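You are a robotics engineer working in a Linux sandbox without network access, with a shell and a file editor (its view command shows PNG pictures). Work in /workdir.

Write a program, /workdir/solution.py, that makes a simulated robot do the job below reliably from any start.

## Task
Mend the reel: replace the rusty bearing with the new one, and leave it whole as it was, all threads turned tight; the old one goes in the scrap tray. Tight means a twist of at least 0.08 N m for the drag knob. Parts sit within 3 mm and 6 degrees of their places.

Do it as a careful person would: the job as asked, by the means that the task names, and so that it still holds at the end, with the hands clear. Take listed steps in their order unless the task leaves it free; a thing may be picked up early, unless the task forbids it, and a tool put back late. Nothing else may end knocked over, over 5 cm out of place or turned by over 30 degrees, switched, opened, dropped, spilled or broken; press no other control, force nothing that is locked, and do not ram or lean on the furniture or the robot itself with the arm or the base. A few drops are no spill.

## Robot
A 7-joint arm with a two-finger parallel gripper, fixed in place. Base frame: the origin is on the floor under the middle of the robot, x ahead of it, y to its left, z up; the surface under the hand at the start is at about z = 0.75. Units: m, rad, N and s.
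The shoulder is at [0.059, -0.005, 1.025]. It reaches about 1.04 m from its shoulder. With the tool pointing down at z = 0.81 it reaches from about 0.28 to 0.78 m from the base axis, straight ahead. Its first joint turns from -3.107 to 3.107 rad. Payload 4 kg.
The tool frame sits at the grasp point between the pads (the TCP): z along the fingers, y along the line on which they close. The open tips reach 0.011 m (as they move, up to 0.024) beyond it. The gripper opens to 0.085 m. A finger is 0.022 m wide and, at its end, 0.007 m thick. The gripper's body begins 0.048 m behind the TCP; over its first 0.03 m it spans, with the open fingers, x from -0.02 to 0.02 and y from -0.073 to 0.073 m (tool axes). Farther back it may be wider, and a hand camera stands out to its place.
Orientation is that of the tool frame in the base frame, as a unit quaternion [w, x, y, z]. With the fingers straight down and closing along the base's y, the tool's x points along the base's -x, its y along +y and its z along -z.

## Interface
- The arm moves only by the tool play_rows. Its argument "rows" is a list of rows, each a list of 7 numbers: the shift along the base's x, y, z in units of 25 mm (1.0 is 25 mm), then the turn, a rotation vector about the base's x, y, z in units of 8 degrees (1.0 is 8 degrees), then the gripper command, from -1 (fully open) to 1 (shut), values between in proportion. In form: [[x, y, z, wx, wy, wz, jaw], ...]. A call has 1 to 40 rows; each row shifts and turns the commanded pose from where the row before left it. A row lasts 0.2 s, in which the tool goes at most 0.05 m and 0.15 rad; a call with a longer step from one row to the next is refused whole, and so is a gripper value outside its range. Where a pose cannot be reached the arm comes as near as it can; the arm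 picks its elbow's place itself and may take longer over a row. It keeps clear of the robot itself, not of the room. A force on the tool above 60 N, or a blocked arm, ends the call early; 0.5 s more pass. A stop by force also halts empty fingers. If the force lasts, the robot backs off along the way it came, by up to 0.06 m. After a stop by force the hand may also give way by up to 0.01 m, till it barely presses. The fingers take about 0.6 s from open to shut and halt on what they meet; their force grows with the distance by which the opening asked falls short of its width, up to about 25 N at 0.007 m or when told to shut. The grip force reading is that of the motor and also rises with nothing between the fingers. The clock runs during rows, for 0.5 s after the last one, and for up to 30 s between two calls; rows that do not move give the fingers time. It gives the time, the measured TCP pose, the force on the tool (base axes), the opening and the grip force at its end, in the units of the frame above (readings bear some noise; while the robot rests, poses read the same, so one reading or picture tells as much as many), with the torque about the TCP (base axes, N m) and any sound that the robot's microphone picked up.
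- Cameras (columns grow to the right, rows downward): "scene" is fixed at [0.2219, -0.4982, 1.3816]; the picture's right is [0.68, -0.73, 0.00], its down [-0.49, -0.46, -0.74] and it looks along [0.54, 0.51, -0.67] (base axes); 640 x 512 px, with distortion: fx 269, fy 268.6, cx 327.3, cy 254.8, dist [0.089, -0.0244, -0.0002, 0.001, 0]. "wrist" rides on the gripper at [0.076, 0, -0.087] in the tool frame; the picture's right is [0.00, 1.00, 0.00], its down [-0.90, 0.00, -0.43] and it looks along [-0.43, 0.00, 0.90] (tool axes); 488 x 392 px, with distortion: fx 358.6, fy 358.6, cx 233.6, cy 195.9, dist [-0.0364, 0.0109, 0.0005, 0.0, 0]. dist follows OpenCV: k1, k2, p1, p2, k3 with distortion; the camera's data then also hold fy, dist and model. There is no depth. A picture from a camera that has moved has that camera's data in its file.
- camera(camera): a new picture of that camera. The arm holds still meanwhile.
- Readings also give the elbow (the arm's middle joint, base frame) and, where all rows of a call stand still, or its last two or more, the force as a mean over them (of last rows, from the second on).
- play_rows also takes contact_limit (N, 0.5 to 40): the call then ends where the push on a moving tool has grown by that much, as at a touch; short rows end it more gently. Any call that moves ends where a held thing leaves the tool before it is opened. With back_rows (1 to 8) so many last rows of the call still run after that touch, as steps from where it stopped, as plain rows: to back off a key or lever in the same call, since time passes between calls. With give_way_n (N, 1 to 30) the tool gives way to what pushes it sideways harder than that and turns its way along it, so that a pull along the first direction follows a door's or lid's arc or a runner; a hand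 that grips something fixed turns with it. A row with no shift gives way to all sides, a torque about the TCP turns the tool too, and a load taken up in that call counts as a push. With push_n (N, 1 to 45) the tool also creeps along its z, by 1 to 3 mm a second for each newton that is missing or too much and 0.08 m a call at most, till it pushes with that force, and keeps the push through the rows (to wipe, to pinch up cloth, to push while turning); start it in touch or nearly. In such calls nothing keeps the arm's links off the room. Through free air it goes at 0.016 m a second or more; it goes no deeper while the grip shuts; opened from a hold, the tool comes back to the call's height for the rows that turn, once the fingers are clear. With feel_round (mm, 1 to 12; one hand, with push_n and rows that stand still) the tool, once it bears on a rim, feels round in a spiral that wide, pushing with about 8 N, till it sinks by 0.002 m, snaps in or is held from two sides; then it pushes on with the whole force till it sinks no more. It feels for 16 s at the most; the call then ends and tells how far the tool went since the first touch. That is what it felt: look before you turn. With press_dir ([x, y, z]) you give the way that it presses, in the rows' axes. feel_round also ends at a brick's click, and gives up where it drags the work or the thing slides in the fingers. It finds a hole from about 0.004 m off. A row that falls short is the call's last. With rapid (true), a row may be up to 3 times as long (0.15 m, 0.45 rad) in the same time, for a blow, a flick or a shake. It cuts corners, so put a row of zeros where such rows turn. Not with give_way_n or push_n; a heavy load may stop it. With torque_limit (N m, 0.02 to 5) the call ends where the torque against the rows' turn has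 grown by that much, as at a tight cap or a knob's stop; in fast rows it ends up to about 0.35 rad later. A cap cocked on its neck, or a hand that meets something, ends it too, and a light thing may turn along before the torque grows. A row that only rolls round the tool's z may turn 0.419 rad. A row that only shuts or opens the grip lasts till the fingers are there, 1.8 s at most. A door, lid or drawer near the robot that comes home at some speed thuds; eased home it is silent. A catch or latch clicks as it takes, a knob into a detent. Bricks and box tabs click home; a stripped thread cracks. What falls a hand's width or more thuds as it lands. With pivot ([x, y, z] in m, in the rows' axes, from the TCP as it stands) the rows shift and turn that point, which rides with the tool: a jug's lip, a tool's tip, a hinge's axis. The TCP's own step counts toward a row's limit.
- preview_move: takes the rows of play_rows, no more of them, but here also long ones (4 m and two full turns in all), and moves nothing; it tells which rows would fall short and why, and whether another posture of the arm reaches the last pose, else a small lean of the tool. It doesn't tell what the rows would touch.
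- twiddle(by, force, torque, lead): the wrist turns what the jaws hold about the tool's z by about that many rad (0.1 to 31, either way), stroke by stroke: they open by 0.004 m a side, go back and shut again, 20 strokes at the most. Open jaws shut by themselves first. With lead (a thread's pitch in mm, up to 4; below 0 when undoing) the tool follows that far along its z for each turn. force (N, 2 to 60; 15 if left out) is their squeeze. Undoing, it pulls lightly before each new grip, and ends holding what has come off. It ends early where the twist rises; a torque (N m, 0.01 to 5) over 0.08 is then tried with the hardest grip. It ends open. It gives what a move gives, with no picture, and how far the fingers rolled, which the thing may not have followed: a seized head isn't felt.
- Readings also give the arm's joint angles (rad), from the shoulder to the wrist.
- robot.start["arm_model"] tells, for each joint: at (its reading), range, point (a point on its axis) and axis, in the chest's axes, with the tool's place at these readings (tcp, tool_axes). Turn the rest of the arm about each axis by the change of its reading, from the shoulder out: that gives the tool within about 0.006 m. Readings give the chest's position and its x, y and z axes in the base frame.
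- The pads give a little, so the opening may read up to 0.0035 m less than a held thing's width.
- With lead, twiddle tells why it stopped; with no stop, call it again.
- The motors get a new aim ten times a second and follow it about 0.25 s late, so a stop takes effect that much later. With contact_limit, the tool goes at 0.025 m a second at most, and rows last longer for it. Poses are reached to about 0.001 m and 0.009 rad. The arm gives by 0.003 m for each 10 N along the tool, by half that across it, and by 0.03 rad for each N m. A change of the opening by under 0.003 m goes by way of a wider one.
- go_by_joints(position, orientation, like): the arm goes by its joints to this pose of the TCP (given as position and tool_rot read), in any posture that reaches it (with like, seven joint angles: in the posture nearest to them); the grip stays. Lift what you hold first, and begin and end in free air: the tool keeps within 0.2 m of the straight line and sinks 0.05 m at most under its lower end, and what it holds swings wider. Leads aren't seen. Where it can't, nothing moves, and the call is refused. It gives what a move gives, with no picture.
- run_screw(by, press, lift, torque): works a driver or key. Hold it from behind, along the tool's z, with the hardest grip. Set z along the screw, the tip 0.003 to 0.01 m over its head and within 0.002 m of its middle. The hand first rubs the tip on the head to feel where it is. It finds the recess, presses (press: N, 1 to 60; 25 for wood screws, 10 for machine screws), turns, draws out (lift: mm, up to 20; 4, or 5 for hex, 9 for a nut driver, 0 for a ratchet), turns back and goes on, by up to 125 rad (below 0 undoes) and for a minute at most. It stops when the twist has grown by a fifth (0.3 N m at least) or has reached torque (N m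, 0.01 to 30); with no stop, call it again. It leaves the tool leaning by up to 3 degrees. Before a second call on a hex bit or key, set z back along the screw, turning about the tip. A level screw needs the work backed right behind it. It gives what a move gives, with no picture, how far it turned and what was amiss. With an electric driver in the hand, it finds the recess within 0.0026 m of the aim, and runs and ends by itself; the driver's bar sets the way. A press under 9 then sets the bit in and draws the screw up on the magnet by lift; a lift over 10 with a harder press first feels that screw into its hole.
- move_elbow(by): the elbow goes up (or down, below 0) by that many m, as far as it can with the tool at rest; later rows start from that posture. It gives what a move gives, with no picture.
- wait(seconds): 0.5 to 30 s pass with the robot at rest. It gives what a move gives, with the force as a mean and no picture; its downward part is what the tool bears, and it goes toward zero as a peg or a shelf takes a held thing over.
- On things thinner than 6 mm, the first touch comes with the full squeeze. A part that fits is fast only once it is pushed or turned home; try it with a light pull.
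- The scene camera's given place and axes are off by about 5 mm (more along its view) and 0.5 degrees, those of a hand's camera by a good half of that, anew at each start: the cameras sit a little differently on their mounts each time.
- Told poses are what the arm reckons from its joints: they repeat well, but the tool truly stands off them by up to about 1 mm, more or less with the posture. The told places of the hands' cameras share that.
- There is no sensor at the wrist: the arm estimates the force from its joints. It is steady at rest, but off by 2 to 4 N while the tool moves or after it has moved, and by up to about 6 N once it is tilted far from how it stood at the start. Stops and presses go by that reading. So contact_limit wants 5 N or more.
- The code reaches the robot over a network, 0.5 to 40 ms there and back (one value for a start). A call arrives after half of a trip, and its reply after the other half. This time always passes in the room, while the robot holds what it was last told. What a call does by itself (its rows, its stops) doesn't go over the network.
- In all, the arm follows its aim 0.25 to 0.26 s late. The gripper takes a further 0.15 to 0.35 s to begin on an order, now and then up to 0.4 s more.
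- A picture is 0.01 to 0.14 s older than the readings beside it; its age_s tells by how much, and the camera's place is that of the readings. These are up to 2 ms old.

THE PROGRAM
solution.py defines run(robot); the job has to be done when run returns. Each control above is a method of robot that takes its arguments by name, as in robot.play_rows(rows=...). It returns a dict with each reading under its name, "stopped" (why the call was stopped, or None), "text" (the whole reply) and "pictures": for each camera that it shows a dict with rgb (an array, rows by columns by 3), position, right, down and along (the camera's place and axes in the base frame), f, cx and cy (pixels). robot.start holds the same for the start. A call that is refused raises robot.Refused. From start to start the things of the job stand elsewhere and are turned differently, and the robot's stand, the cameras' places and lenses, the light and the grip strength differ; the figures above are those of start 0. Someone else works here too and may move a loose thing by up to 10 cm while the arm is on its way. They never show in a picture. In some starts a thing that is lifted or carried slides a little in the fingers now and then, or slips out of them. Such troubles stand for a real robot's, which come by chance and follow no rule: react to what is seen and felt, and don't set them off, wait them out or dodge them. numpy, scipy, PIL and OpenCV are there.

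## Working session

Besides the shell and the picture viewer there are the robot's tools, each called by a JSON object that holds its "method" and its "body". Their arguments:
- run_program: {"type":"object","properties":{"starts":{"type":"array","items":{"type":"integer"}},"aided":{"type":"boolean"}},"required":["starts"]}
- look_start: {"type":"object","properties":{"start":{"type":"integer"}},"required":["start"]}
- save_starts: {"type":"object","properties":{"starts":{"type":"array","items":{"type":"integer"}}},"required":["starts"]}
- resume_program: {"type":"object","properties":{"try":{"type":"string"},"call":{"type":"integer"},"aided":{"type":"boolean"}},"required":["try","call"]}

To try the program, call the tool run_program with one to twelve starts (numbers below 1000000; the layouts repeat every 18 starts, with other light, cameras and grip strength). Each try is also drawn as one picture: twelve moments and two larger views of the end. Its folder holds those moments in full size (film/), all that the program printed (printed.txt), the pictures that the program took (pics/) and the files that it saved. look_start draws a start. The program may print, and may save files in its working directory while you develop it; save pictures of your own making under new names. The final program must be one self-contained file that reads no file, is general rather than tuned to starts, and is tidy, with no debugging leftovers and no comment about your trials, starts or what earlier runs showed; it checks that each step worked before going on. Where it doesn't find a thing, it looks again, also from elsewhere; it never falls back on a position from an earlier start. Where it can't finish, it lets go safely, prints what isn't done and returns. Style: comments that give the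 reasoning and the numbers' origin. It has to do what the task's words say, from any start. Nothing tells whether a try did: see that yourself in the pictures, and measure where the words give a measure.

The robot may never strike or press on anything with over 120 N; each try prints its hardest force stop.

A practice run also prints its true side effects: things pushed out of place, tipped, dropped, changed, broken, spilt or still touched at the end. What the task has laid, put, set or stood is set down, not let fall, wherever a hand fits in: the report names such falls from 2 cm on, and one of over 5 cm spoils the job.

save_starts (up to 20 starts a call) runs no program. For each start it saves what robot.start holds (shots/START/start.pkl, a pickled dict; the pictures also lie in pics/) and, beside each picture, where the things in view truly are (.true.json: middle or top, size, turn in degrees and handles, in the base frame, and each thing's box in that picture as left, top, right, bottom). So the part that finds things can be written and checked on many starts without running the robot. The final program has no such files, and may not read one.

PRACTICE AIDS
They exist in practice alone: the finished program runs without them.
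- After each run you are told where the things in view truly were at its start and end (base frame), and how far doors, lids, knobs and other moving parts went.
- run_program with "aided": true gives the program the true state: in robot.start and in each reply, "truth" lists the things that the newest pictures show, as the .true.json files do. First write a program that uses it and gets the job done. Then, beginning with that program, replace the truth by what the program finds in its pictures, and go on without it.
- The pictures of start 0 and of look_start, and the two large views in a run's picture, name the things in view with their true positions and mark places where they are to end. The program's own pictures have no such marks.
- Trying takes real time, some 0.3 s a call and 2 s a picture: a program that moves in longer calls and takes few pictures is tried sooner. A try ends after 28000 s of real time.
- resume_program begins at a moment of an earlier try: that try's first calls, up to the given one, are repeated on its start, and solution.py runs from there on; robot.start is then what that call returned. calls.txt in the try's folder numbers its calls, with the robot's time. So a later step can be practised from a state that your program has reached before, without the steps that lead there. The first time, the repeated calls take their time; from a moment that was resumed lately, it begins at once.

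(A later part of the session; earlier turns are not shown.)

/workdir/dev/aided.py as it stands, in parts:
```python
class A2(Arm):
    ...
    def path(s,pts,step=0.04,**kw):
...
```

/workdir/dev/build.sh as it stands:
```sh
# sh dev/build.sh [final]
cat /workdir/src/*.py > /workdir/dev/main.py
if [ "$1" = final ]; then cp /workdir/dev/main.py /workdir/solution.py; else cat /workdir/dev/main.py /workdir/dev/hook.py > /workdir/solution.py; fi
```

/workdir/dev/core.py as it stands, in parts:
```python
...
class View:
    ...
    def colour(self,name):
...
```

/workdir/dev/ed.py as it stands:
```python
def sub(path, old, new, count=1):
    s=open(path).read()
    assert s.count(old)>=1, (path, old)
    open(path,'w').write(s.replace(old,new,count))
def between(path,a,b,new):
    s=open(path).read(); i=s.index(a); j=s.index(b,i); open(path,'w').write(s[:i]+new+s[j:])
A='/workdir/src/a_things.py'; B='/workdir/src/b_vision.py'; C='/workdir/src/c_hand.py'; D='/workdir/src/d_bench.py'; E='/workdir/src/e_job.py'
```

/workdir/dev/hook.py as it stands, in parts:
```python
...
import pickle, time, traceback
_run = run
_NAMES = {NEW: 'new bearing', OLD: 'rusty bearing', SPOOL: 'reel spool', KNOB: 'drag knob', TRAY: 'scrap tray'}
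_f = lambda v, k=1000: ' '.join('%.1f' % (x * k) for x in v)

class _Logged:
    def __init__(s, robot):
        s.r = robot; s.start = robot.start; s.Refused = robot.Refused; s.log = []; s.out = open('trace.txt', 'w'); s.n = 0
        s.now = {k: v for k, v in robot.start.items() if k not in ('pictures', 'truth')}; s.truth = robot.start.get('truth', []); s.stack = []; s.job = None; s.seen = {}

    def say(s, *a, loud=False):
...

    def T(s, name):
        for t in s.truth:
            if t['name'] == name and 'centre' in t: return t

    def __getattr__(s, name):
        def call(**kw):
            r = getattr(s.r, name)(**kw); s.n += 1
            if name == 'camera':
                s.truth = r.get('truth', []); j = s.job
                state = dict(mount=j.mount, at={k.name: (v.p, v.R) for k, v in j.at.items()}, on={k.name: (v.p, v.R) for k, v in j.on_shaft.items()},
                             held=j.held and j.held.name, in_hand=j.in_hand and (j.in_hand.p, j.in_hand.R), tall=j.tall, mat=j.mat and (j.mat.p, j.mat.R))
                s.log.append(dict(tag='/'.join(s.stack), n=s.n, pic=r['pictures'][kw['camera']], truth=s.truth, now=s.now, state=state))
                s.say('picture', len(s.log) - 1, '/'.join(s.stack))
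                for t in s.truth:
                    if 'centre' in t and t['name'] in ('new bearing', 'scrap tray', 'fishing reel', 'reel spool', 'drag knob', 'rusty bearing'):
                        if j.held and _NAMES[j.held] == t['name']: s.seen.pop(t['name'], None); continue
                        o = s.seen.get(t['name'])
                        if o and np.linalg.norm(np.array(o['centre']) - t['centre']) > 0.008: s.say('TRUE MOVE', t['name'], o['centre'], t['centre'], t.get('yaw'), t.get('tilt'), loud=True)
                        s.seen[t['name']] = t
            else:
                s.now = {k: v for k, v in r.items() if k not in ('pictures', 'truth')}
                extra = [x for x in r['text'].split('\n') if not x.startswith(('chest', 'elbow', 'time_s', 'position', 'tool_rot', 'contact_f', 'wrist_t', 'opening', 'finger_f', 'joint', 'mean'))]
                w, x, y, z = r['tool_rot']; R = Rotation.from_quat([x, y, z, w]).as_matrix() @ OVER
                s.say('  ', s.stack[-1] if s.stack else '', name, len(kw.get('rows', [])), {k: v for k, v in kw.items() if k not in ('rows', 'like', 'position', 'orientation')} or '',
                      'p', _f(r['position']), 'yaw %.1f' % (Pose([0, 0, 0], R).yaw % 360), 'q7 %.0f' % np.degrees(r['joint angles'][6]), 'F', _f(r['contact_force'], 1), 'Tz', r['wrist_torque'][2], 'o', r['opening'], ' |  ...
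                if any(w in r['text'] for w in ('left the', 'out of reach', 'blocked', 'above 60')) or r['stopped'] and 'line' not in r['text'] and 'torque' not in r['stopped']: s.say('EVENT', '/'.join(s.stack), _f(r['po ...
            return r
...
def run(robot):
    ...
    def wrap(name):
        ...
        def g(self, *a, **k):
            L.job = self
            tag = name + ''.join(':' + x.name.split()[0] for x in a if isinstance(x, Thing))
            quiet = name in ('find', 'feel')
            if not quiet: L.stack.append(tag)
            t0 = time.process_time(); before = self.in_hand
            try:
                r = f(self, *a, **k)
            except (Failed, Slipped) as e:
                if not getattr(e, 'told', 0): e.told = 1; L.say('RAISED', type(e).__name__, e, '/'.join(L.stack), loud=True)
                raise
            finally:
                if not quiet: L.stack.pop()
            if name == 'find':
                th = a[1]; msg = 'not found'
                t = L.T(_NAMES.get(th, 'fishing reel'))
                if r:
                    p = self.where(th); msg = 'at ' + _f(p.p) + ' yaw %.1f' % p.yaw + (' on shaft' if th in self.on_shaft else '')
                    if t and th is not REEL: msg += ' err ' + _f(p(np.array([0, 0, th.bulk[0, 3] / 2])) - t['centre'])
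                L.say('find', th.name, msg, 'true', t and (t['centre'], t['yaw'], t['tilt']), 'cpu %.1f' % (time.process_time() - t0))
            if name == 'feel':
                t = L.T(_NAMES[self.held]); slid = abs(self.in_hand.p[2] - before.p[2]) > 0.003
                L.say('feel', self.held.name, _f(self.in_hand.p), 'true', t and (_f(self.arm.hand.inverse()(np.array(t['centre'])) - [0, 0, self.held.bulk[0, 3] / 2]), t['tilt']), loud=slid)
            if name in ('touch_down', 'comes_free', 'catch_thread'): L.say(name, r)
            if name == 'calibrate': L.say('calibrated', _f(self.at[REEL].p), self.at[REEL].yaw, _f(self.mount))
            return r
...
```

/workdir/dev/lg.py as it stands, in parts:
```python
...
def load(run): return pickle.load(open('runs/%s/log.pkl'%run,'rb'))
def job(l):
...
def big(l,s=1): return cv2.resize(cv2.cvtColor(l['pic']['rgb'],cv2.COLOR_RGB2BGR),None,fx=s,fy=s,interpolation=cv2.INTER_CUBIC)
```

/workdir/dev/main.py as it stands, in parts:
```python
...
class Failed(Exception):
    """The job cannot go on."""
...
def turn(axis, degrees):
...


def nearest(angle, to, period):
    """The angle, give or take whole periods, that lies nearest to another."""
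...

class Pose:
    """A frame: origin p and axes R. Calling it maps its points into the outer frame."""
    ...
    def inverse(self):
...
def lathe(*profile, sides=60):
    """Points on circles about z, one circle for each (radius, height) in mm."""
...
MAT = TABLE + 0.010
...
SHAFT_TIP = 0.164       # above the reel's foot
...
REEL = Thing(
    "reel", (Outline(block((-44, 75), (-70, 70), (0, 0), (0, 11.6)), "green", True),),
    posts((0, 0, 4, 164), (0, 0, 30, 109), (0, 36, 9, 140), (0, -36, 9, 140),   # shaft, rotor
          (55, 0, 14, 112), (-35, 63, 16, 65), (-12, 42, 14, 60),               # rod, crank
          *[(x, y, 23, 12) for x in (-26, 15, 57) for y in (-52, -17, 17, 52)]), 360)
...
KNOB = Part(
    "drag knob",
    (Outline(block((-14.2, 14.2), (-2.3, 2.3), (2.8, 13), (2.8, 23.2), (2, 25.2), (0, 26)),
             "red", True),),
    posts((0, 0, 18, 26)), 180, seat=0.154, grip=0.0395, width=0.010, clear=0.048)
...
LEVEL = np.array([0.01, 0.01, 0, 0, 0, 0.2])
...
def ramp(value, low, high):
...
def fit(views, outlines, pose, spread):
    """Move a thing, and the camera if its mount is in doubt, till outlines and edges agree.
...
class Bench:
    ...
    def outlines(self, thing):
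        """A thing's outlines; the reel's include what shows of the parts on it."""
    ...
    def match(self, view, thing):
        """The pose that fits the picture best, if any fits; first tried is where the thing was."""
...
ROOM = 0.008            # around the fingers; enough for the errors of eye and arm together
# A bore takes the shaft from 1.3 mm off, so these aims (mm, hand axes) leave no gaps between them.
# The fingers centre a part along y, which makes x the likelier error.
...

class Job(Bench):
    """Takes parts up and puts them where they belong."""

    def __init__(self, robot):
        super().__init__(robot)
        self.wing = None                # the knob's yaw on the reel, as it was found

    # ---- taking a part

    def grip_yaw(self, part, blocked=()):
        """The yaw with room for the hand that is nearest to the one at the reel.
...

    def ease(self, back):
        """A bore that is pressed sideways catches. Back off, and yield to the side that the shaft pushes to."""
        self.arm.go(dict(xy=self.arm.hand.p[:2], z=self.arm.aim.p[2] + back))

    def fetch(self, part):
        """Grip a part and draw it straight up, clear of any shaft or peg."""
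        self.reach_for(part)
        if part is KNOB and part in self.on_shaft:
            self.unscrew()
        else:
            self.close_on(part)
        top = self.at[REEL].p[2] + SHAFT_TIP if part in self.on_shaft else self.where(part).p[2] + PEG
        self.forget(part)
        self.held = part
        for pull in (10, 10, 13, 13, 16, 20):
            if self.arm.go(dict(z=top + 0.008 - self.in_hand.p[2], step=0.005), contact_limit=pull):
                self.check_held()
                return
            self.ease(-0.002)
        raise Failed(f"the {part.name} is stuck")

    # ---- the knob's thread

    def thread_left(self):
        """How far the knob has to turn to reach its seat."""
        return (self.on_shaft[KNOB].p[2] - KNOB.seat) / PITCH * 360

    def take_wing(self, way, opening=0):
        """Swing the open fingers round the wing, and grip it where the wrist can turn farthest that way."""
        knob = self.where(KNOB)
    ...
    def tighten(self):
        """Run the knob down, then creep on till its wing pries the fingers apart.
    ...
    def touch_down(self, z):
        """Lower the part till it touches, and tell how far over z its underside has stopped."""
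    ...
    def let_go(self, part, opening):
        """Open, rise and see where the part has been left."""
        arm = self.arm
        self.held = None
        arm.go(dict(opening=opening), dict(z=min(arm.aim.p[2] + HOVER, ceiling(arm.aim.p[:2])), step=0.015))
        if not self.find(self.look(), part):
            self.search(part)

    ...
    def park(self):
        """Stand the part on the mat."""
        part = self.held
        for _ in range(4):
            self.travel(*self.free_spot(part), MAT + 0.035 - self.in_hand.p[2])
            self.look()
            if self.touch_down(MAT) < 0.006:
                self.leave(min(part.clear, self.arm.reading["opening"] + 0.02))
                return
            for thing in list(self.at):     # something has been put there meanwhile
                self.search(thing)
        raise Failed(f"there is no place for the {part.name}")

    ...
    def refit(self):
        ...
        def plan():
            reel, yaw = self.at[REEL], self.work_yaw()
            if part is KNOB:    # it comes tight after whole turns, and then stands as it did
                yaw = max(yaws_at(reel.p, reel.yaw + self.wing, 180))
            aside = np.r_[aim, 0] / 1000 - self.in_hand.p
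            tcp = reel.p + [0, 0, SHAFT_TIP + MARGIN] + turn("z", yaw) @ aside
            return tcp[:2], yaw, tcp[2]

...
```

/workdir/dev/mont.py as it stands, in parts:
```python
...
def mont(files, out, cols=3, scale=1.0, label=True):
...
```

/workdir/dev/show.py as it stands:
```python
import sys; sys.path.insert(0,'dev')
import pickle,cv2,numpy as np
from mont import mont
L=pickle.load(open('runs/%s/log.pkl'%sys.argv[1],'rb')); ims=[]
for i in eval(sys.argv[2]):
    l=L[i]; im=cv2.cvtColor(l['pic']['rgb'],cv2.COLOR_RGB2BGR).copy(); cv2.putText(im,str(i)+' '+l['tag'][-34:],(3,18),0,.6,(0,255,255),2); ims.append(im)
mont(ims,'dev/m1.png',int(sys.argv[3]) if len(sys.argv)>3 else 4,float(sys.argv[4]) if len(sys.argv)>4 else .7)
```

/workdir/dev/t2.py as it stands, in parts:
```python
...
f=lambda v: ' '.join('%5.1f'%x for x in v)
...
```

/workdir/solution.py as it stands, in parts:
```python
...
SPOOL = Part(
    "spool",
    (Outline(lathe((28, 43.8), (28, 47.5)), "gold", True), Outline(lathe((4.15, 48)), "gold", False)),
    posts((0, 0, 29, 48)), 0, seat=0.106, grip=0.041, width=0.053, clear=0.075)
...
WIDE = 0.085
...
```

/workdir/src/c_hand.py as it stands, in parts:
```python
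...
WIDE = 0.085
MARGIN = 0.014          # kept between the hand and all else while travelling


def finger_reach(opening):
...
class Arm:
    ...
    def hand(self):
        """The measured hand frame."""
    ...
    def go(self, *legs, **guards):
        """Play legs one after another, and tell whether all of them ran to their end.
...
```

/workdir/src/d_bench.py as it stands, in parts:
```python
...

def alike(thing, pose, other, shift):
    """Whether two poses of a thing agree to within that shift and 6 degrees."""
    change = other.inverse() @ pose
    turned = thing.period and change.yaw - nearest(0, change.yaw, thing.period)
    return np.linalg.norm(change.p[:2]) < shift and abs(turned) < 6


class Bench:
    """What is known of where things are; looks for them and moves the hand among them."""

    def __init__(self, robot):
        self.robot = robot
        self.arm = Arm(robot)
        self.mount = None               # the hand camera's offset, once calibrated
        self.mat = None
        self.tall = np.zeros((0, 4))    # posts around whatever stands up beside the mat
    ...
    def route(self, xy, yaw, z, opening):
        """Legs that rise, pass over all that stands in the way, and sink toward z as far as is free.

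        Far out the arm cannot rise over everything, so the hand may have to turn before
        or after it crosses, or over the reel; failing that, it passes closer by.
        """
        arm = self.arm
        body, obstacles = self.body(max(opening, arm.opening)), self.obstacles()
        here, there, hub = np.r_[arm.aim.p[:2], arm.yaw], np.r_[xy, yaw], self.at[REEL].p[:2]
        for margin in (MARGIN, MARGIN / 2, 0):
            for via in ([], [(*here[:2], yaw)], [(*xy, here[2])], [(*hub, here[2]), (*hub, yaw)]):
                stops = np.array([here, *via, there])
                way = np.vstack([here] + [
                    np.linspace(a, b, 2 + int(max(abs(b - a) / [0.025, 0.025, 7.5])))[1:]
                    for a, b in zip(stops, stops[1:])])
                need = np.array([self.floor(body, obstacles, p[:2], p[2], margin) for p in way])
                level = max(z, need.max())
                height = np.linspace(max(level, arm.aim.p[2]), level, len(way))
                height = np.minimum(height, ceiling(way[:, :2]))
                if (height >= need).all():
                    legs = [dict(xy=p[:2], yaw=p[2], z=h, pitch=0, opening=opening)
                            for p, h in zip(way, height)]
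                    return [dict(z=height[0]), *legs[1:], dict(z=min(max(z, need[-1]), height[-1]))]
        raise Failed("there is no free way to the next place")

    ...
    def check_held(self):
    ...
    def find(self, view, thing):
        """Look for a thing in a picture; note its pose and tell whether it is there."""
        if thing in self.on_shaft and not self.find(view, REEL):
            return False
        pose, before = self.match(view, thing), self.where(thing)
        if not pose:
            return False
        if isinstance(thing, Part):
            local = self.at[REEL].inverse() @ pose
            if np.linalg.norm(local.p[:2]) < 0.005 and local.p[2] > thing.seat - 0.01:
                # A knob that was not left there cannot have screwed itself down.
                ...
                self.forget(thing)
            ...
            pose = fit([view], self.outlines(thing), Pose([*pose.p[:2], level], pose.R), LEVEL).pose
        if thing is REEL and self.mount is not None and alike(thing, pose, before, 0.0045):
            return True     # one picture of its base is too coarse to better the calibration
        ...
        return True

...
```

```bash
cd /workdir
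cat > dev/tr.sh <<'E'
# sh dev/tr.sh RUN FROM TO  (call numbers), compact trace
awk -v a=$2 -v b=$3 '$1>=a && $1<=b' runs/$1/trace.txt | sed 's/stopped in row/STOP/; s/play_rows//; s/: the force on.*//; s/{.contact_limit.: \([0-9]*\)}/c\1/; s/ cpu.*//; s/q7 [-0-9]* //; s/  */ /g; s/[][(),]//g' | tr -d "'" | cut -c1-140 | grep -v "${4:-zzzz}"
E
sh dev/tr.sh 020_start118 114 140 picture
```

```text
114 246.9 travel 4 p 543.3 -207.5 861.1 yaw 270.4 F -1.4 -1.2 0.1 Tz 0.12 o 0.0747 
115 250.7 reach_for:spool 16 c6 p 543.7 -207.8 800.7 yaw 270.4 F -1.1 -0.8 -0.5 Tz -0.05 o 0.0747 
116 250.7 find spool at 543.3 -207.9 760.0 yaw -91.0 err 0.3 -0.8 -0.0 true 0.543 -0.207 0.784 -90.0 0
117 252.6 close_on:spool 1 p 543.7 -207.8 800.6 yaw 270.4 F -1.3 -0.7 -0.1 Tz -0.15 o 0.0529 
118 254.0 fetch:spool 4 c10 p 543.5 -207.9 816.8 yaw 270.4 F -1.9 -0.4 -0.6 Tz -0.05 o 0.0536 
119 256.7 travel 11 p 625.1 -317.2 980.3 yaw 270.3 F -4.1 3.7 2.6 Tz -0.13 o 0.0533 
120 256.7 feel spool 0.1 -0.0 -40.6 true -13.9 -1.8 -51.5 35
120 256.7 find reel at 625.3 -320.7 760.0 yaw 0.3 true 0.639 -0.317 0.842 -90.0 0
121 258.2 travel 4 p 625.0 -318.3 980.4 yaw 270.5 F -2.5 3.8 3.4 Tz -0.14 o 0.0533 
122 259.8 touch_down 20 c6 p 625.6 -317.6 973.2 yaw 270.4 F -0.4 -1.3 -0.5 Tz 0.17 o 0.0533 STOP 5
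123 259.8 feel spool 0.1 -0.0 -40.6 true -16.5 -1.5 -49.3 43
123 259.8 touch_down 0.0665994413762917
124 261.1 travel 3 p 625.7 -319.5 979.0 yaw 270.4 F -1.2 -1.4 -0.9 Tz 0.06 o 0.0533 
125 261.1 feel spool 0.1 -0.0 -40.6 true -16.4 -1.6 -49.1 43
125 261.1 find reel at 625.3 -320.7 760.0 yaw 0.3 true 0.639 -0.317 0.842 -90.0 0
126 262.6 travel 4 p 626.2 -320.1 978.6 yaw 270.5 F -1.4 -1.0 -1.1 Tz 0.07 o 0.0533 
127 264.0 touch_down 19 c6 p 625.7 -318.8 974.3 yaw 270.5 F -3.0 1.0 1.4 Tz 0.25 o 0.0533 STOP 4
128 264.0 feel spool 0.1 -0.0 -40.6 true -16.6 -1.6 -49.4 43
128 264.0 touch_down 0.06769987361895502
129 265.4 travel 3 p 625.3 -318.7 978.2 yaw 270.4 F -1.9 -0.2 -1.1 Tz 0.22 o 0.0533 
130 265.4 feel spool 0.1 -0.0 -40.6 true -16.6 -1.2 -49.3 43
130 265.4 find reel at 625.3 -320.7 760.0 yaw 0.3 true 0.639 -0.317 0.842 -90.0 0
131 266.9 travel 4 p 625.3 -318.6 978.0 yaw 270.4 F -1.8 -0.3 -1.0 Tz 0.15 o 0.0533 
132 268.4 touch_down 19 c6 p 625.1 -317.5 972.5 yaw 270.5 F -2.9 2.2 0.7 Tz 0.22 o 0.0533 STOP 5
133 268.4 feel spool 0.1 -0.0 -40.6 true -16.3 -2.0 -48.6 43
133 268.4 touch_down 0.065899873618955
134 269.7 travel 3 p 627.5 -320.1 978.1 yaw 270.5 F -1.6 -0.2 -0.9 Tz -0.01 o 0.0533 
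135 269.7 feel spool 0.1 -0.0 -40.6 true -16.0 -1.4 -49.2 43
135 269.7 find reel at 625.3 -320.7 760.0 yaw 0.3 true 0.639 -0.317 0.842 -90.0 0
136 271.3 travel 4 p 626.6 -320.5 978.1 yaw 270.4 F -1.3 -0.2 -1.3 Tz 0.08 o 0.0533 
137 272.7 touch_down 19 c6 p 627.1 -318.2 974.4 yaw 270.2 F -2.2 1.5 0.8 Tz -0.09 o 0.0533 STOP 4
138 272.7 feel spool 0.1 -0.0 -40.6 true -16.2 -1.9 -49.4 43
138 272.7 touch_down 0.06779965884077677
139 274.0 travel 3 p 623.9 -320.7 977.8 yaw 270.2 F -0.8 0.2 -1.2 Tz -0.21 o 0.0533 
140 274.0 feel spool 0.1 -0.0 -40.6 true -15.7 -1.8 -48.8 42
140 274.0 find reel at 625.3 -320.7 760.0 yaw 0.3 true 0.639 -0.317 0.842 -90.0 0
```

```bash
cd /workdir && grep "find reel" runs/020_start100/trace.txt | awk '{print $1, $(NF-6),$(NF-5),$(NF-3), $6,$7}' | uniq -f1 | head -14; python3 dev/t6.py 'runs/020*' | cut -c1-260
```

```text
3 ([0.639, -0.317, -90.0, 615.3 -318.7
12 ([0.639, -0.317, -90.0, 624.0 -319.9
80 ([0.639, -0.316, -90.0, 624.0 -319.9
102 ([0.635, -0.317, -93.0, 624.0 -319.9
173 ([0.636, -0.317, -93.0, 624.0 -319.9
020_start100 nX48(0.3 0.4|est 0.0 0.0) nX48(-0.4 -1.6|est 0.0 0.0) nX47(-0.2 0.9|est 0.0 0.0) nX47(1.2 -0.6|est 0.0 0.0) nX45(-2.9 -0.9|est 0.0 0.0) n+(-2.9 -0.7|est 0.0 0.0) sX40(-0.6 0.1|est 0.0 0.0) sX39(-1.9 -0.8|est 0.0 0.0) sX38(-2.5 -1.4|est 0.0 0.0) s+
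020_start112 n+(0.0 -0.6|est 0.0 0.0) s+(0.3 0.3|est 0.0 0.0) d+(-0.0 0.2|est 0.0 0.0)
020_start113 n+(0.3 -0.5|est 0.0 0.0) s+(-0.2 0.1|est 0.0 0.0) d+(-0.1 -0.1|est 0.0 0.0)
020_start114 n+(0.2 0.3|est 0.0 0.0) s+(0.1 -0.1|est 0.0 0.0) d+(0.0 0.7|est 0.0 0.0)
020_start115 n+(0.1 0.0|est 0.0 0.0) s+(0.2 -0.3|est 0.0 0.0) dX3(-0.0 -0.5|est 0.0 0.0)
020_start116 n+(0.4 0.1|est 0.0 0.0) s+(0.2 -0.2|est 0.0 0.0) d+(-84.8 90.8|est 0.0 0.0) d+(0.3 0.3|est 0.0 0.0)
020_start117 n+(0.3 0.4|est 0.0 0.0) s+(0.4 0.2|est 0.0 0.0) d+(-0.0 0.3|est 0.0 0.0)
020_start118 n+(-0.0 -0.3|est 0.0 0.0) sX67(0.3 3.5|est 0.0 0.0) sX68(0.4 2.3|est 0.0 0.0) sX66(-0.2 3.6|est 0.0 0.0) sX68(1.8 2.9|est 0.0 0.0) sX66(-1.7 2.8|est 0.0 0.0) sX69(1.9 1.2|est 0.0 0.0) sX65(-1.7 4.0|est 0.0 0.0) sX70(-2.4 -0.7|est 0.0 0.0) sX64(3.8
020_start119 n+(-0.0 -0.1|est 0.0 0.0) s+(0.2 0.3|est 0.0 0.0) d+(0.1 -0.1|est 0.0 0.0)
020_start120 n+(-0.2 -0.4|est 0.0 0.0) s+(-0.2 -0.4|est 0.0 0.0) d+(-0.2 0.2|est 0.0 0.0)
020_start121 n+(-0.1 -0.3|est 0.0 0.0) s+(0.0 0.3|est 0.0 0.0) d+(-0.1 -0.1|est 0.0 0.0)
020_start122 n+(-0.0 -0.2|est 0.0 0.0) s+(0.2 0.1|est 0.0 0.0) d+(0.1 1.1|est 0.0 0.0)
```

```bash
cd /workdir && sh dev/tr.sh 020_start100 86 102 "picture\|find reel"; echo; grep -n "picture" runs/020_start118/trace.txt | awk '$1~/:(116|120|123)$/' ; sh dev/tr.sh 020_start118 114 124 | grep picture; python3 dev/show.py 020_start118 "[24,25,26,27]" 4 .8
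```

```text
 86 191.0 fetch:spool 14 c10 p 623.5 -318.7 907.3 yaw 269.8 F 1.4 0.1 -2.1 Tz 0.12 o 0.0529 STOP 4
 87 191.7 fetch:spool 1 p 623.5 -318.5 907.1 yaw 269.8 F 2.5 -1.3 -0.4 Tz 0.13 o 0.0529 
 88 193.0 fetch:spool 14 c13 p 623.4 -318.6 907.6 yaw 269.8 F 1.9 0.4 -1.6 Tz 0.09 o 0.0529 STOP 4
 89 193.7 fetch:spool 1 p 623.4 -318.6 907.1 yaw 269.8 F 3.1 -0.7 -0.7 Tz 0.16 o 0.0529 
 90 195.0 fetch:spool 14 c13 p 623.3 -318.6 906.9 yaw 269.8 F 3.7 -1.5 -2.8 Tz 0.12 o 0.0529 STOP 4
 91 195.7 fetch:spool 1 p 623.1 -318.7 906.8 yaw 269.8 F 3.0 -1.5 -0.7 Tz 0.21 o 0.0529 
 92 197.1 fetch:spool 14 c16 p 621.1 -319.1 909.6 yaw 269.7 F -1.9 -0.5 -1.7 Tz -0.04 o 0.0529 STOP 5
 93 197.8 fetch:spool 1 p 620.5 -319.0 906.6 yaw 269.8 F 0.0 -1.1 -1.5 Tz -0.01 o 0.0529 
 94 201.1 fetch:spool 14 c20 p 620.7 -318.8 972.0 yaw 269.8 F 0.6 -0.1 -2.0 Tz -0.03 o 0.0529 
 95 204.2 travel 10 p 548.9 -206.4 833.9 yaw 269.8 F 0.9 -0.3 -1.8 Tz 0.08 o 0.0529 
 96 204.2 feel spool 1.6 0.0 -39.8 true 0.6 0.1 -38.9 0
 97 207.3 touch_down 12 c6 p 548.2 -205.8 799.6 yaw 269.8 F -0.5 -0.1 -0.2 Tz 0.12 o 0.0529 STOP 12
 98 207.3 feel spool 1.5 0.0 -40.0 true 1.2 0.9 -39.6 0
 98 207.3 touch_down -0.00043932504134369665
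 99 209.7 let_go:spool 5 p 548.2 -205.8 859.7 yaw 269.8 F -0.2 -0.6 -1.2 Tz -0.08 o 0.0732 
100 209.7 find spool at 547.6 -206.4 760.0 yaw -91.6 err -1.3 0.7 -0.0 true 0.549 -0.207 0.784 -90.0 0
101 212.1 travel 9 p 622.9 -319.8 955.8 yaw 269.8 F 0.6 1.0 -0.3 Tz 0.08 o 0.04 
102 212.1 find old bearing at 624.0 -319.9 876.0 yaw -0.1 on shaft err 3.0 0.1 0.5 true 0.621 -0.32 0.879 -93.0 0

163:116 250.7 picture 24 move:spool/fetch:spool/reach_for:spool
168:120 256.7 picture 25 move:spool/refit/approach:reel
173:123 259.8 picture 26 move:spool/refit/touch_down
116 250.7 picture 24 move:spool/fetch:spool/reach_for:spool
120 256.7 picture 25 move:spool/refit/approach:reel
123 259.8 picture 26 move:spool/refit/touch_down
```

View /workdir/dev/m1.png

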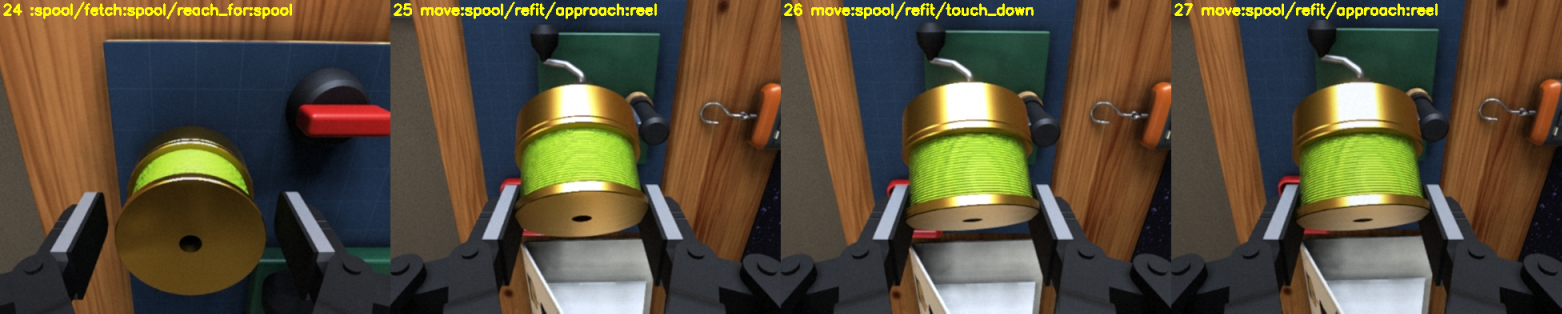

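```bash
cd /workdir && sh dev/tr.sh 020_start100 80 85 "picture\|find reel"; echo; sh dev/tr.sh 020_start100 179 292 "picture\|find reel\|travel\|wind\|catch_thread 1" | grep -v "comes_free [0-9]" | head -34; python3 dev/t6.py 'runs/020_start100' | cut -c240-800
```

```text
 80 180.9 find spool at 624.0 -319.9 866.0 yaw -3.8 on shaft err -1.0 0.1 0.0 true 0.625 -0.32 0.89 -90.0 0
 81 182.3 travel 4 p 623.2 -319.2 967.5 yaw 269.9 F 0.1 0.0 -1.4 Tz 0.05 o 0.0753 
 82 186.2 reach_for:spool 16 c6 p 622.4 -319.3 907.4 yaw 269.9 F -0.2 0.4 -0.2 Tz 0.06 o 0.0753 
 83 187.8 close_on:spool 1 p 623.6 -318.6 907.1 yaw 269.9 F 2.2 1.0 0.1 Tz 0.06 o 0.0529 
 84 189.1 fetch:spool 14 c10 p 623.6 -318.7 907.6 yaw 269.8 F 1.4 0.4 -1.2 Tz -0.04 o 0.0529 STOP 4
 85 189.8 fetch:spool 1 p 623.6 -318.6 907.1 yaw 269.8 F 2.5 -0.6 0.0 Tz 0.01 o 0.0529 

179 318.2 TRUE MOVE drag knob 0.531 -0.359 0.773 0.55 -0.322 0.773 175.0 0
179 318.2 find drag knob not found true 0.55 -0.322 0.773 175.0 0
180 319.7 reach_for:drag 4 p 528.9 -357.7 859.3 yaw 359.7 F 0.4 0.9 -0.9 Tz 0.14 o 0.0481 
182 320.9 find drag knob at 549.3 -320.9 760.0 yaw 173.7 err -0.7 0.1 0.0 true 0.55 -0.321 0.773 174.0 0
184 327.1 find drag knob at 548.9 -321.0 760.0 yaw 173.3 err -1.1 0.0 0.0 true 0.55 -0.321 0.773 174.0 0
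186 332.6 reach_for:drag 21 c6 p 549.6 -321.1 815.0 yaw 143.3 F 0.4 -0.2 2.6 Tz 0.0 o 0.0481 STOP 18
187 334.1 reach_for:drag 5 p 549.1 -320.2 883.1 yaw 143.2 F -0.3 -0.1 0.1 Tz -0.18 o 0.0481 
189 338.4 find drag knob at 549.2 -321.1 760.0 yaw 173.5 err -0.8 -0.1 0.0 true 0.55 -0.321 0.773 174.0 0
191 344.5 reach_for:drag 21 c6 p 549.0 -320.6 798.5 yaw 38.4 F 0.5 0.2 -0.1 Tz 0.08 o 0.0481 
192 344.5 find drag knob at 549.5 -321.3 760.0 yaw 173.9 err -0.5 -0.3 0.0 true 0.55 -0.321 0.773 174.0 0
193 346.1 close_on:drag 1 p 549.1 -320.6 798.7 yaw 38.4 F 0.2 0.6 -0.3 Tz 0.08 o 0.01 
194 347.4 fetch:drag 4 c10 p 549.3 -321.5 814.2 yaw 38.4 F -0.4 0.5 -0.9 Tz -0.04 o 0.01 
196 355.4 feel drag knob -0.0 0.0 -38.3 true -0.0 0.4 -37.9 1
198 359.0 touch_down 9 c6 p 623.5 -319.8 962.3 yaw 269.5 F 0.0 0.5 1.0 Tz 0.2 o 0.01 STOP 8
199 359.0 feel drag knob -0.1 0.0 -38.6 true -0.7 0.4 -38.3 1
199 359.0 touch_down 0.0036532929187691465
203 365.2 comes_free True
203 365.2 catch_thread False
205 371.1 feel drag knob -0.0 0.0 -38.8 true 0.0 0.7 -38.9 1
207 374.9 touch_down 9 c6 p 624.3 -322.0 962.0 yaw 269.4 F 0.1 0.4 0.7 Tz 0.1 o 0.01 STOP 9
208 374.9 feel drag knob 0.2 0.0 -38.8 true -0.1 0.8 -38.0 1
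208 374.9 touch_down 0.0031795720543933426
212 381.4 comes_free True
212 381.4 catch_thread False
214 387.3 feel drag knob 0.2 0.0 -38.5 true -0.3 0.2 -38.4 1
216 391.0 touch_down 9 c6 p 623.8 -319.3 962.3 yaw 269.7 F -0.1 1.2 0.5 Tz 0.13 o 0.01 STOP 9
217 391.0 feel drag knob 0.1 0.0 -38.8 true -0.3 0.2 -38.3 1
217 391.0 touch_down 0.00351130070667105
221 397.4 comes_free True
221 397.4 catch_thread False
223 403.3 feel drag knob 0.2 0.0 -38.6 true -0.5 1.0 -38.0 1
225 406.9 touch_down 9 c6 p 626.1 -319.1 962.3 yaw 269.4 F -0.1 0.6 0.8 Tz 0.17 o 0.01 STOP 9
226 406.9 feel drag knob 0.1 0.0 -38.9 true -0.1 1.0 -38.3 1
226 406.9 touch_down 0.003427271786184849
 -1.4|est 0.0 0.0) s+(-2.7 -1.1|est 0.0 0.0) dX4(-0.5 0.2|est 0.0 0.0) dX3(0.3 -2.3|est 0.0 0.0) dX4(-0.2 0.5|est 0.0 0.0) dX3(2.1 0.7|est 0.0 0.0) d+(-0.3 0.2|est 0.0 0.0) dX3(1.7 -1.4|est 0.0 0.0) dX3(-0.7 1.4|est 0.0 0.0) d+(-1.3 -1.4|est 0.0 0.0) d+(1.6 1.2|est 0.0 0.0) dX3(-0.9 -3.1|est 0.0 0.0) dX3(-0.6 2.5|est 0.0 0.0)
```

```bash
cd /workdir && cat > dev/t8.py <<'E'
import sys; sys.path.insert(0,'dev')
from lg import *
import glob,collections
S=collections.defaultdict(list)
for d in sorted(glob.glob('runs/018*')+glob.glob('runs/020*')):
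    if d.endswith('020_start100'): continue
    for l in load(d[5:])[7:]:
        t=l['tag']
        if not('approach:reel' in t or t.endswith('approach:old') or 'refit/let_go' in t): continue
        b,v=job(l); k=b.at[REEL]; p=b.match(v,REEL)
        key=(t.split('/')[0][5:],t.split('/')[-1][:6])
        if not p: S[key].append((9,9)); continue
        p=fit([v],b.outlines(REEL),Pose([*p.p[:2],MAT],p.R),LEVEL).pose; S[key].append((np.linalg.norm((p.p-k.p)[:2])*1000,abs(p.yaw-k.yaw)))
for k,v in S.items(): v=np.array(v); print(k,len(v),'shift',f(np.percentile(v[:,0],[50,90,100])),'yaw',f(np.percentile(v[:,1],[50,90,100])))
E
python3 dev/t8.py
```

```text
('old', 'approa') 23 shift   0.9   1.3   1.5 yaw   0.2   0.4   0.4
('new', 'approa') 24 shift   0.9   1.5   1.6 yaw   0.1   0.3   0.5
('new', 'let_go') 23 shift   0.7   1.3   1.5 yaw   0.1   0.3   0.5
('spool', 'approa') 33 shift   0.8   1.4   1.6 yaw   0.1   0.3   0.5
('spool', 'let_go') 22 shift   0.6   0.9   1.0 yaw   0.1   0.3   0.5
('drag', 'approa') 21 shift   0.6   1.3   2.4 yaw   0.1   0.5   0.7
('drag', 'let_go') 21 shift   0.7   0.9   1.5 yaw   0.1   0.2   0.6
```

```bash
cd /workdir && cat > /tmp/e.py <<'E'
import sys; sys.path.insert(0,'dev')
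from ed import *
between(D,'def alike','class Bench','''def alike(thing, pose, other, shift, angle=6):
    """Whether two poses of a thing agree to within that shift and angle."""
    change = other.inverse() @ pose
    turned = thing.period and change.yaw - nearest(0, change.yaw, thing.period)
    return np.linalg.norm(change.p[:2]) < shift and abs(turned) < angle


''')
sub(D,'alike(thing, pose, before, 0.0045):','alike(thing, pose, before, 0.0025, 1.5):')
sub(C,'''while travelling
''','''while travelling
SAG = 0.012             # more under a carried part, which may slide down in the fingers
''')
sub(D,'''                level = max(z, need.max())
                height = np.linspace(max(level, arm.aim.p[2]), level, len(way))
''','''                wish = np.maximum(z, need + (SAG if self.held else 0))
                height = np.linspace(max(wish.max(), arm.aim.p[2]), wish.max(), len(way))
''')
sub(D,'dict(z=min(max(z, need[-1]), height[-1]))]','dict(z=min(wish[-1], height[-1]))]')
between(E,'# A bore takes the shaft','\n\nclass Job','''# A bore takes the shaft from 1.3 mm off, so these aims (hand axes) leave no gaps between them.
AIMS = np.vstack([np.zeros((1, 3)), lathe((1.5, 0), sides=6), lathe((3, 0), sides=12)])
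# A bore that bears on the shaft catches at its shoulder; one of these shifts (hand axes) frees it.
WIGGLES = np.array([(0, 0, 0), (0, 1, 0), (0, -1, 0), (1, 0, 0), (-1, 0, 0), (0, 2, 0), (0, -2, 0)]) * 0.0012
''')
between(E,'    def ease','    def fetch','''    def wiggles(self, back):
        """Tries at moving along the shaft; before each but the first, the hand backs off and shifts."""
        yield
        caught = self.arm.hand
        for shift in WIGGLES:
            self.arm.go(dict(z=self.arm.aim.p[2] + back), dict(xy=caught(shift)[:2]))
            yield

''')
between(E,'        for pull in','    # ---- the knob','''        # Slowly, for a stop comes a quarter second late, and a hard pull would lift the reel.
        if not any(self.arm.go(dict(z=top + 0.008 - self.in_hand.p[2], step=0.002), contact_limit=8)
                   for _ in self.wiggles(-0.002)):
            raise Failed(f"the {part.name} is stuck")
        self.check_held()

''')
sub(E,'''            aside = np.r_[aim, 0] / 1000 - self.in_hand.p
            tcp = reel.p + [0, 0, SHAFT_TIP + MARGIN] + turn("z", yaw) @ aside
''','''            tcp = reel.p + [0, 0, SHAFT_TIP + MARGIN] + turn("z", yaw) @ (aim - self.in_hand.p)
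''')
sub(E,'''            for _ in range(4):
                gap = self.touch_down(self.at[REEL].p[2] + rest)
                if not 0.003 < gap < SHAFT_TIP - rest - 0.002:      # it is home, or has missed the shaft
                    break
                self.ease(0.002)
''','''            for _ in self.wiggles(0.002):
                gap = self.touch_down(self.at[REEL].p[2] + rest)
                if not 0.003 < gap < SHAFT_TIP - rest - 0.002:      # it is home, or has missed the shaft
                    break
''')
sub(E,'''        self.held = None
        if part is KNOB:
            self.tighten()
''','''        if aim.any():       # the part now marks the shaft better than the pictures did
            self.at[REEL].p[:2] = self.arm.hand(self.in_hand.p)[:2]
        self.held = None
        if part is KNOB:
            self.tighten()
''')
E
python3 /tmp/e.py && sh dev/build.sh && sed -n '/def feel/,/# ---- finding/p' src/d_bench.py && python3 - <<'E'
import sys; sys.path.insert(0,'dev')
from lg import *
L=load('020_start118'); ims=[]
for i in (24,25,26):
    b,v=job(L[i]); im=big(L[i],1)
    for c in ('gold',): im2=(v.colour[c]*255).astype(np.uint8)
    hsv=cv2.cvtColor(v.rgb,cv2.COLOR_RGB2HSV); line=ramp(abs(hsv[...,0]-75),20,16)*ramp(hsv[...,1],.35,.5)
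    ims+= [im,cv2.merge([im2*0,(line*255).astype(np.uint8),im2])]
mont(ims,'dev/m1.png',4,1)
E
```

```text
    def feel(self, view):
        """See where the part sits in the fingers now.

        If it slides, it mostly slides straight down. The camera can hardly tell that from a
        shift toward itself, so a larger shift or a tilt is only believed if it fits far better.
        """
        def best(pose, steps, spread):
            return max((fit([view], self.held.outlines, pose @ Pose(step), spread) for step in steps),
                       key=lambda result: round(result.support.mean(), 1))

        before = view.hand @ self.in_hand
        result = best(before, [(0, 0, z) for z in (0, -0.005, -0.01)], SLID)
        if result.support.mean() < 0.7:
            askew = best(result.pose, [(x, 0, 0) for x in (0, -0.005, 0.005)], ASKEW)
            if askew.support.mean() > result.support.mean() + 0.2:
                result = askew
        elif np.linalg.norm(result.pose.p - before.p) < 0.003:
            result = best(before, [(0, 0, 0)], HELD)
        if result.support.mean() > 0.3:
            self.in_hand = view.hand.inverse() @ result.pose
            self.in_hand.p[1] = 0       # the fingers centre it

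    # ---- finding things
```

View /workdir/dev/m1.png

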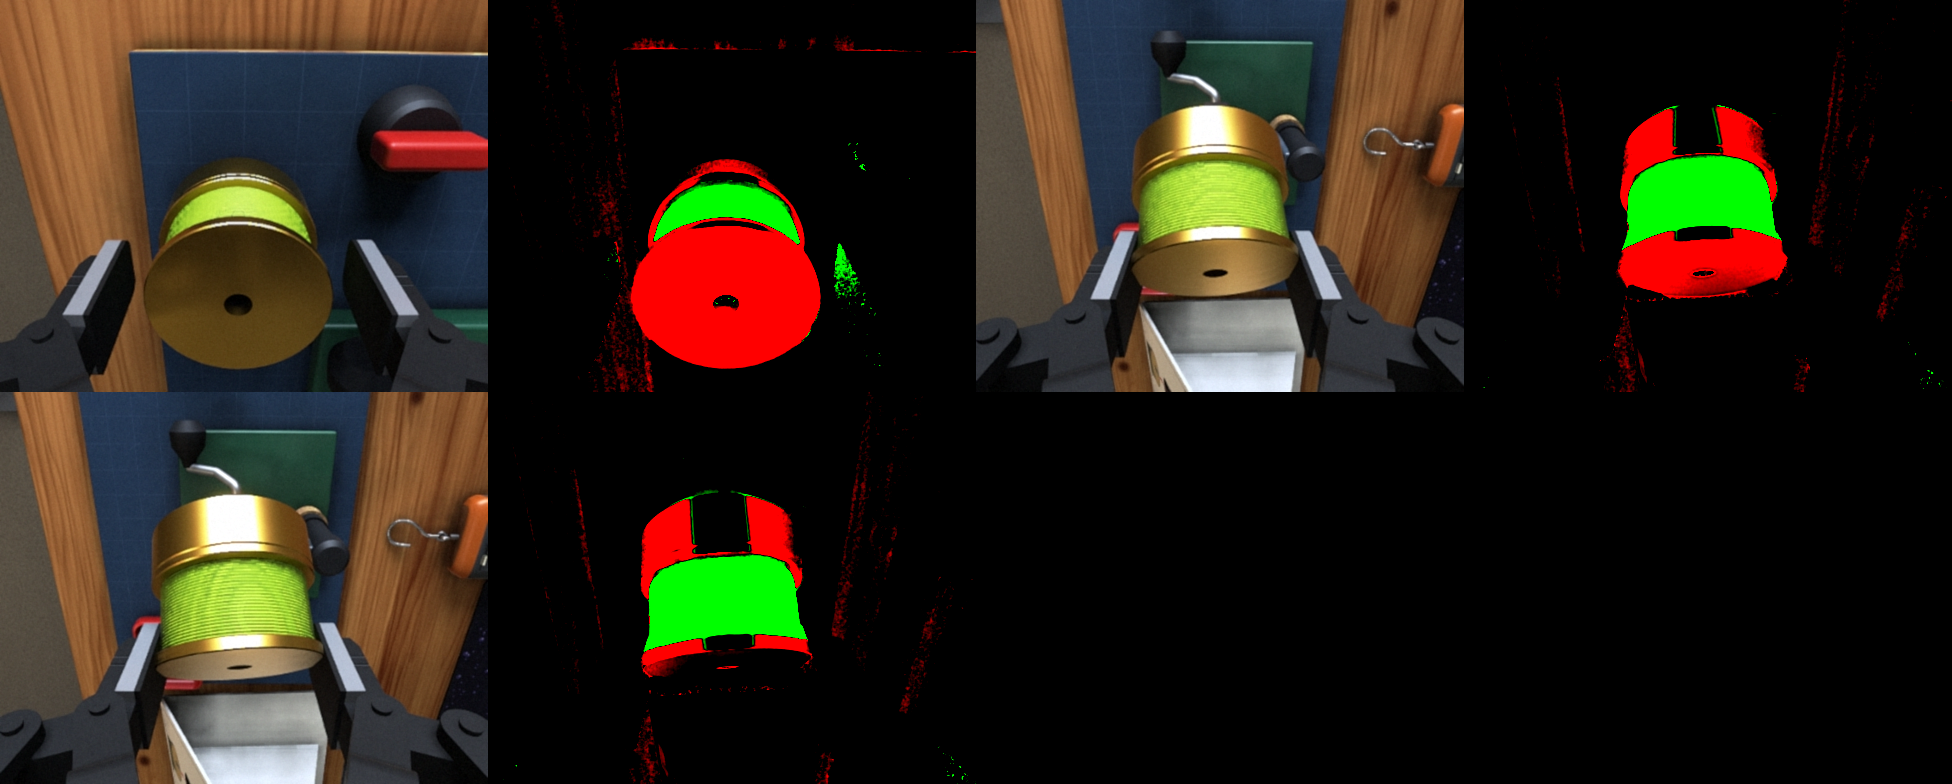

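```bash
cd /workdir
cat > /tmp/e.py <<'E'
import sys; sys.path.insert(0,'dev')
from ed import *
H='dev/hook.py'
sub(H,'_run = run\n','_run = run\nDROP = 0\n')
sub(H,'''            r = getattr(s.r, name)(**kw); s.n += 1
''','''            j = s.job; dropped = False
            if DROP and name == 'play_rows' and j and j.held in (KNOB, SPOOL) and s.stack and s.stack[-1] == 'travel' and len(kw['rows']) > 6 and s.drops < DROP:
                k = s.rng.integers(2, len(kw['rows'])); rows = kw['rows'][:k + 1]; dropped = True; s.drops += 1
                for row in rows[-3:]: row[6] = 1 - 2 * (j.held.width + 0.008) / WIDE
                s.say('DROP', j.held.name, '/'.join(s.stack[:2]), 'row', k, 'of', len(kw['rows']), loud=True); kw['rows'] = rows
            r = getattr(s.r, name)(**kw); s.n += 1
            if dropped: r = dict(r, text=r['text'] + '\\nstopped: (forced) left the tool'); s.watch = _NAMES[j.held]
''')
sub(H,'s.job = None; s.seen = {}','s.job = None; s.seen = {}; s.drops = 0; s.watch = None; s.rng = np.random.default_rng(int(robot.start["pictures"]["wrist"]["rgb"].sum()))')
sub(H,'''                for t in s.truth:
                    if 'centre' in t and''','''                t = s.watch and s.T(s.watch)
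                if t: s.say('LANDED', s.watch, _f(np.array(t['centre']) - j.at[REEL].p), 'tilt', t['tilt'], loud=True); s.watch = None
                for t in s.truth:
                    if 'centre' in t and''')
sub(H,"if any(w in r['text'] for w in (","if not dropped and any(w in r['text'] for w in (")
sub(H,"e.told = 1; L.say('RAISED', type(e).__name__, e, '/'.join(L.stack), loud=True)","e.told = 1; L.say('RAISED', type(e).__name__, e, '/'.join(L.stack), loud=not (DROP and L.watch))")
E
python3 /tmp/e.py && sed -i 's/^DROP = .*/DROP = 5/' dev/hook.py && sh dev/build.sh && python3 -c "import ast;ast.parse(open('solution.py').read())"
```

```text
(no output)
```

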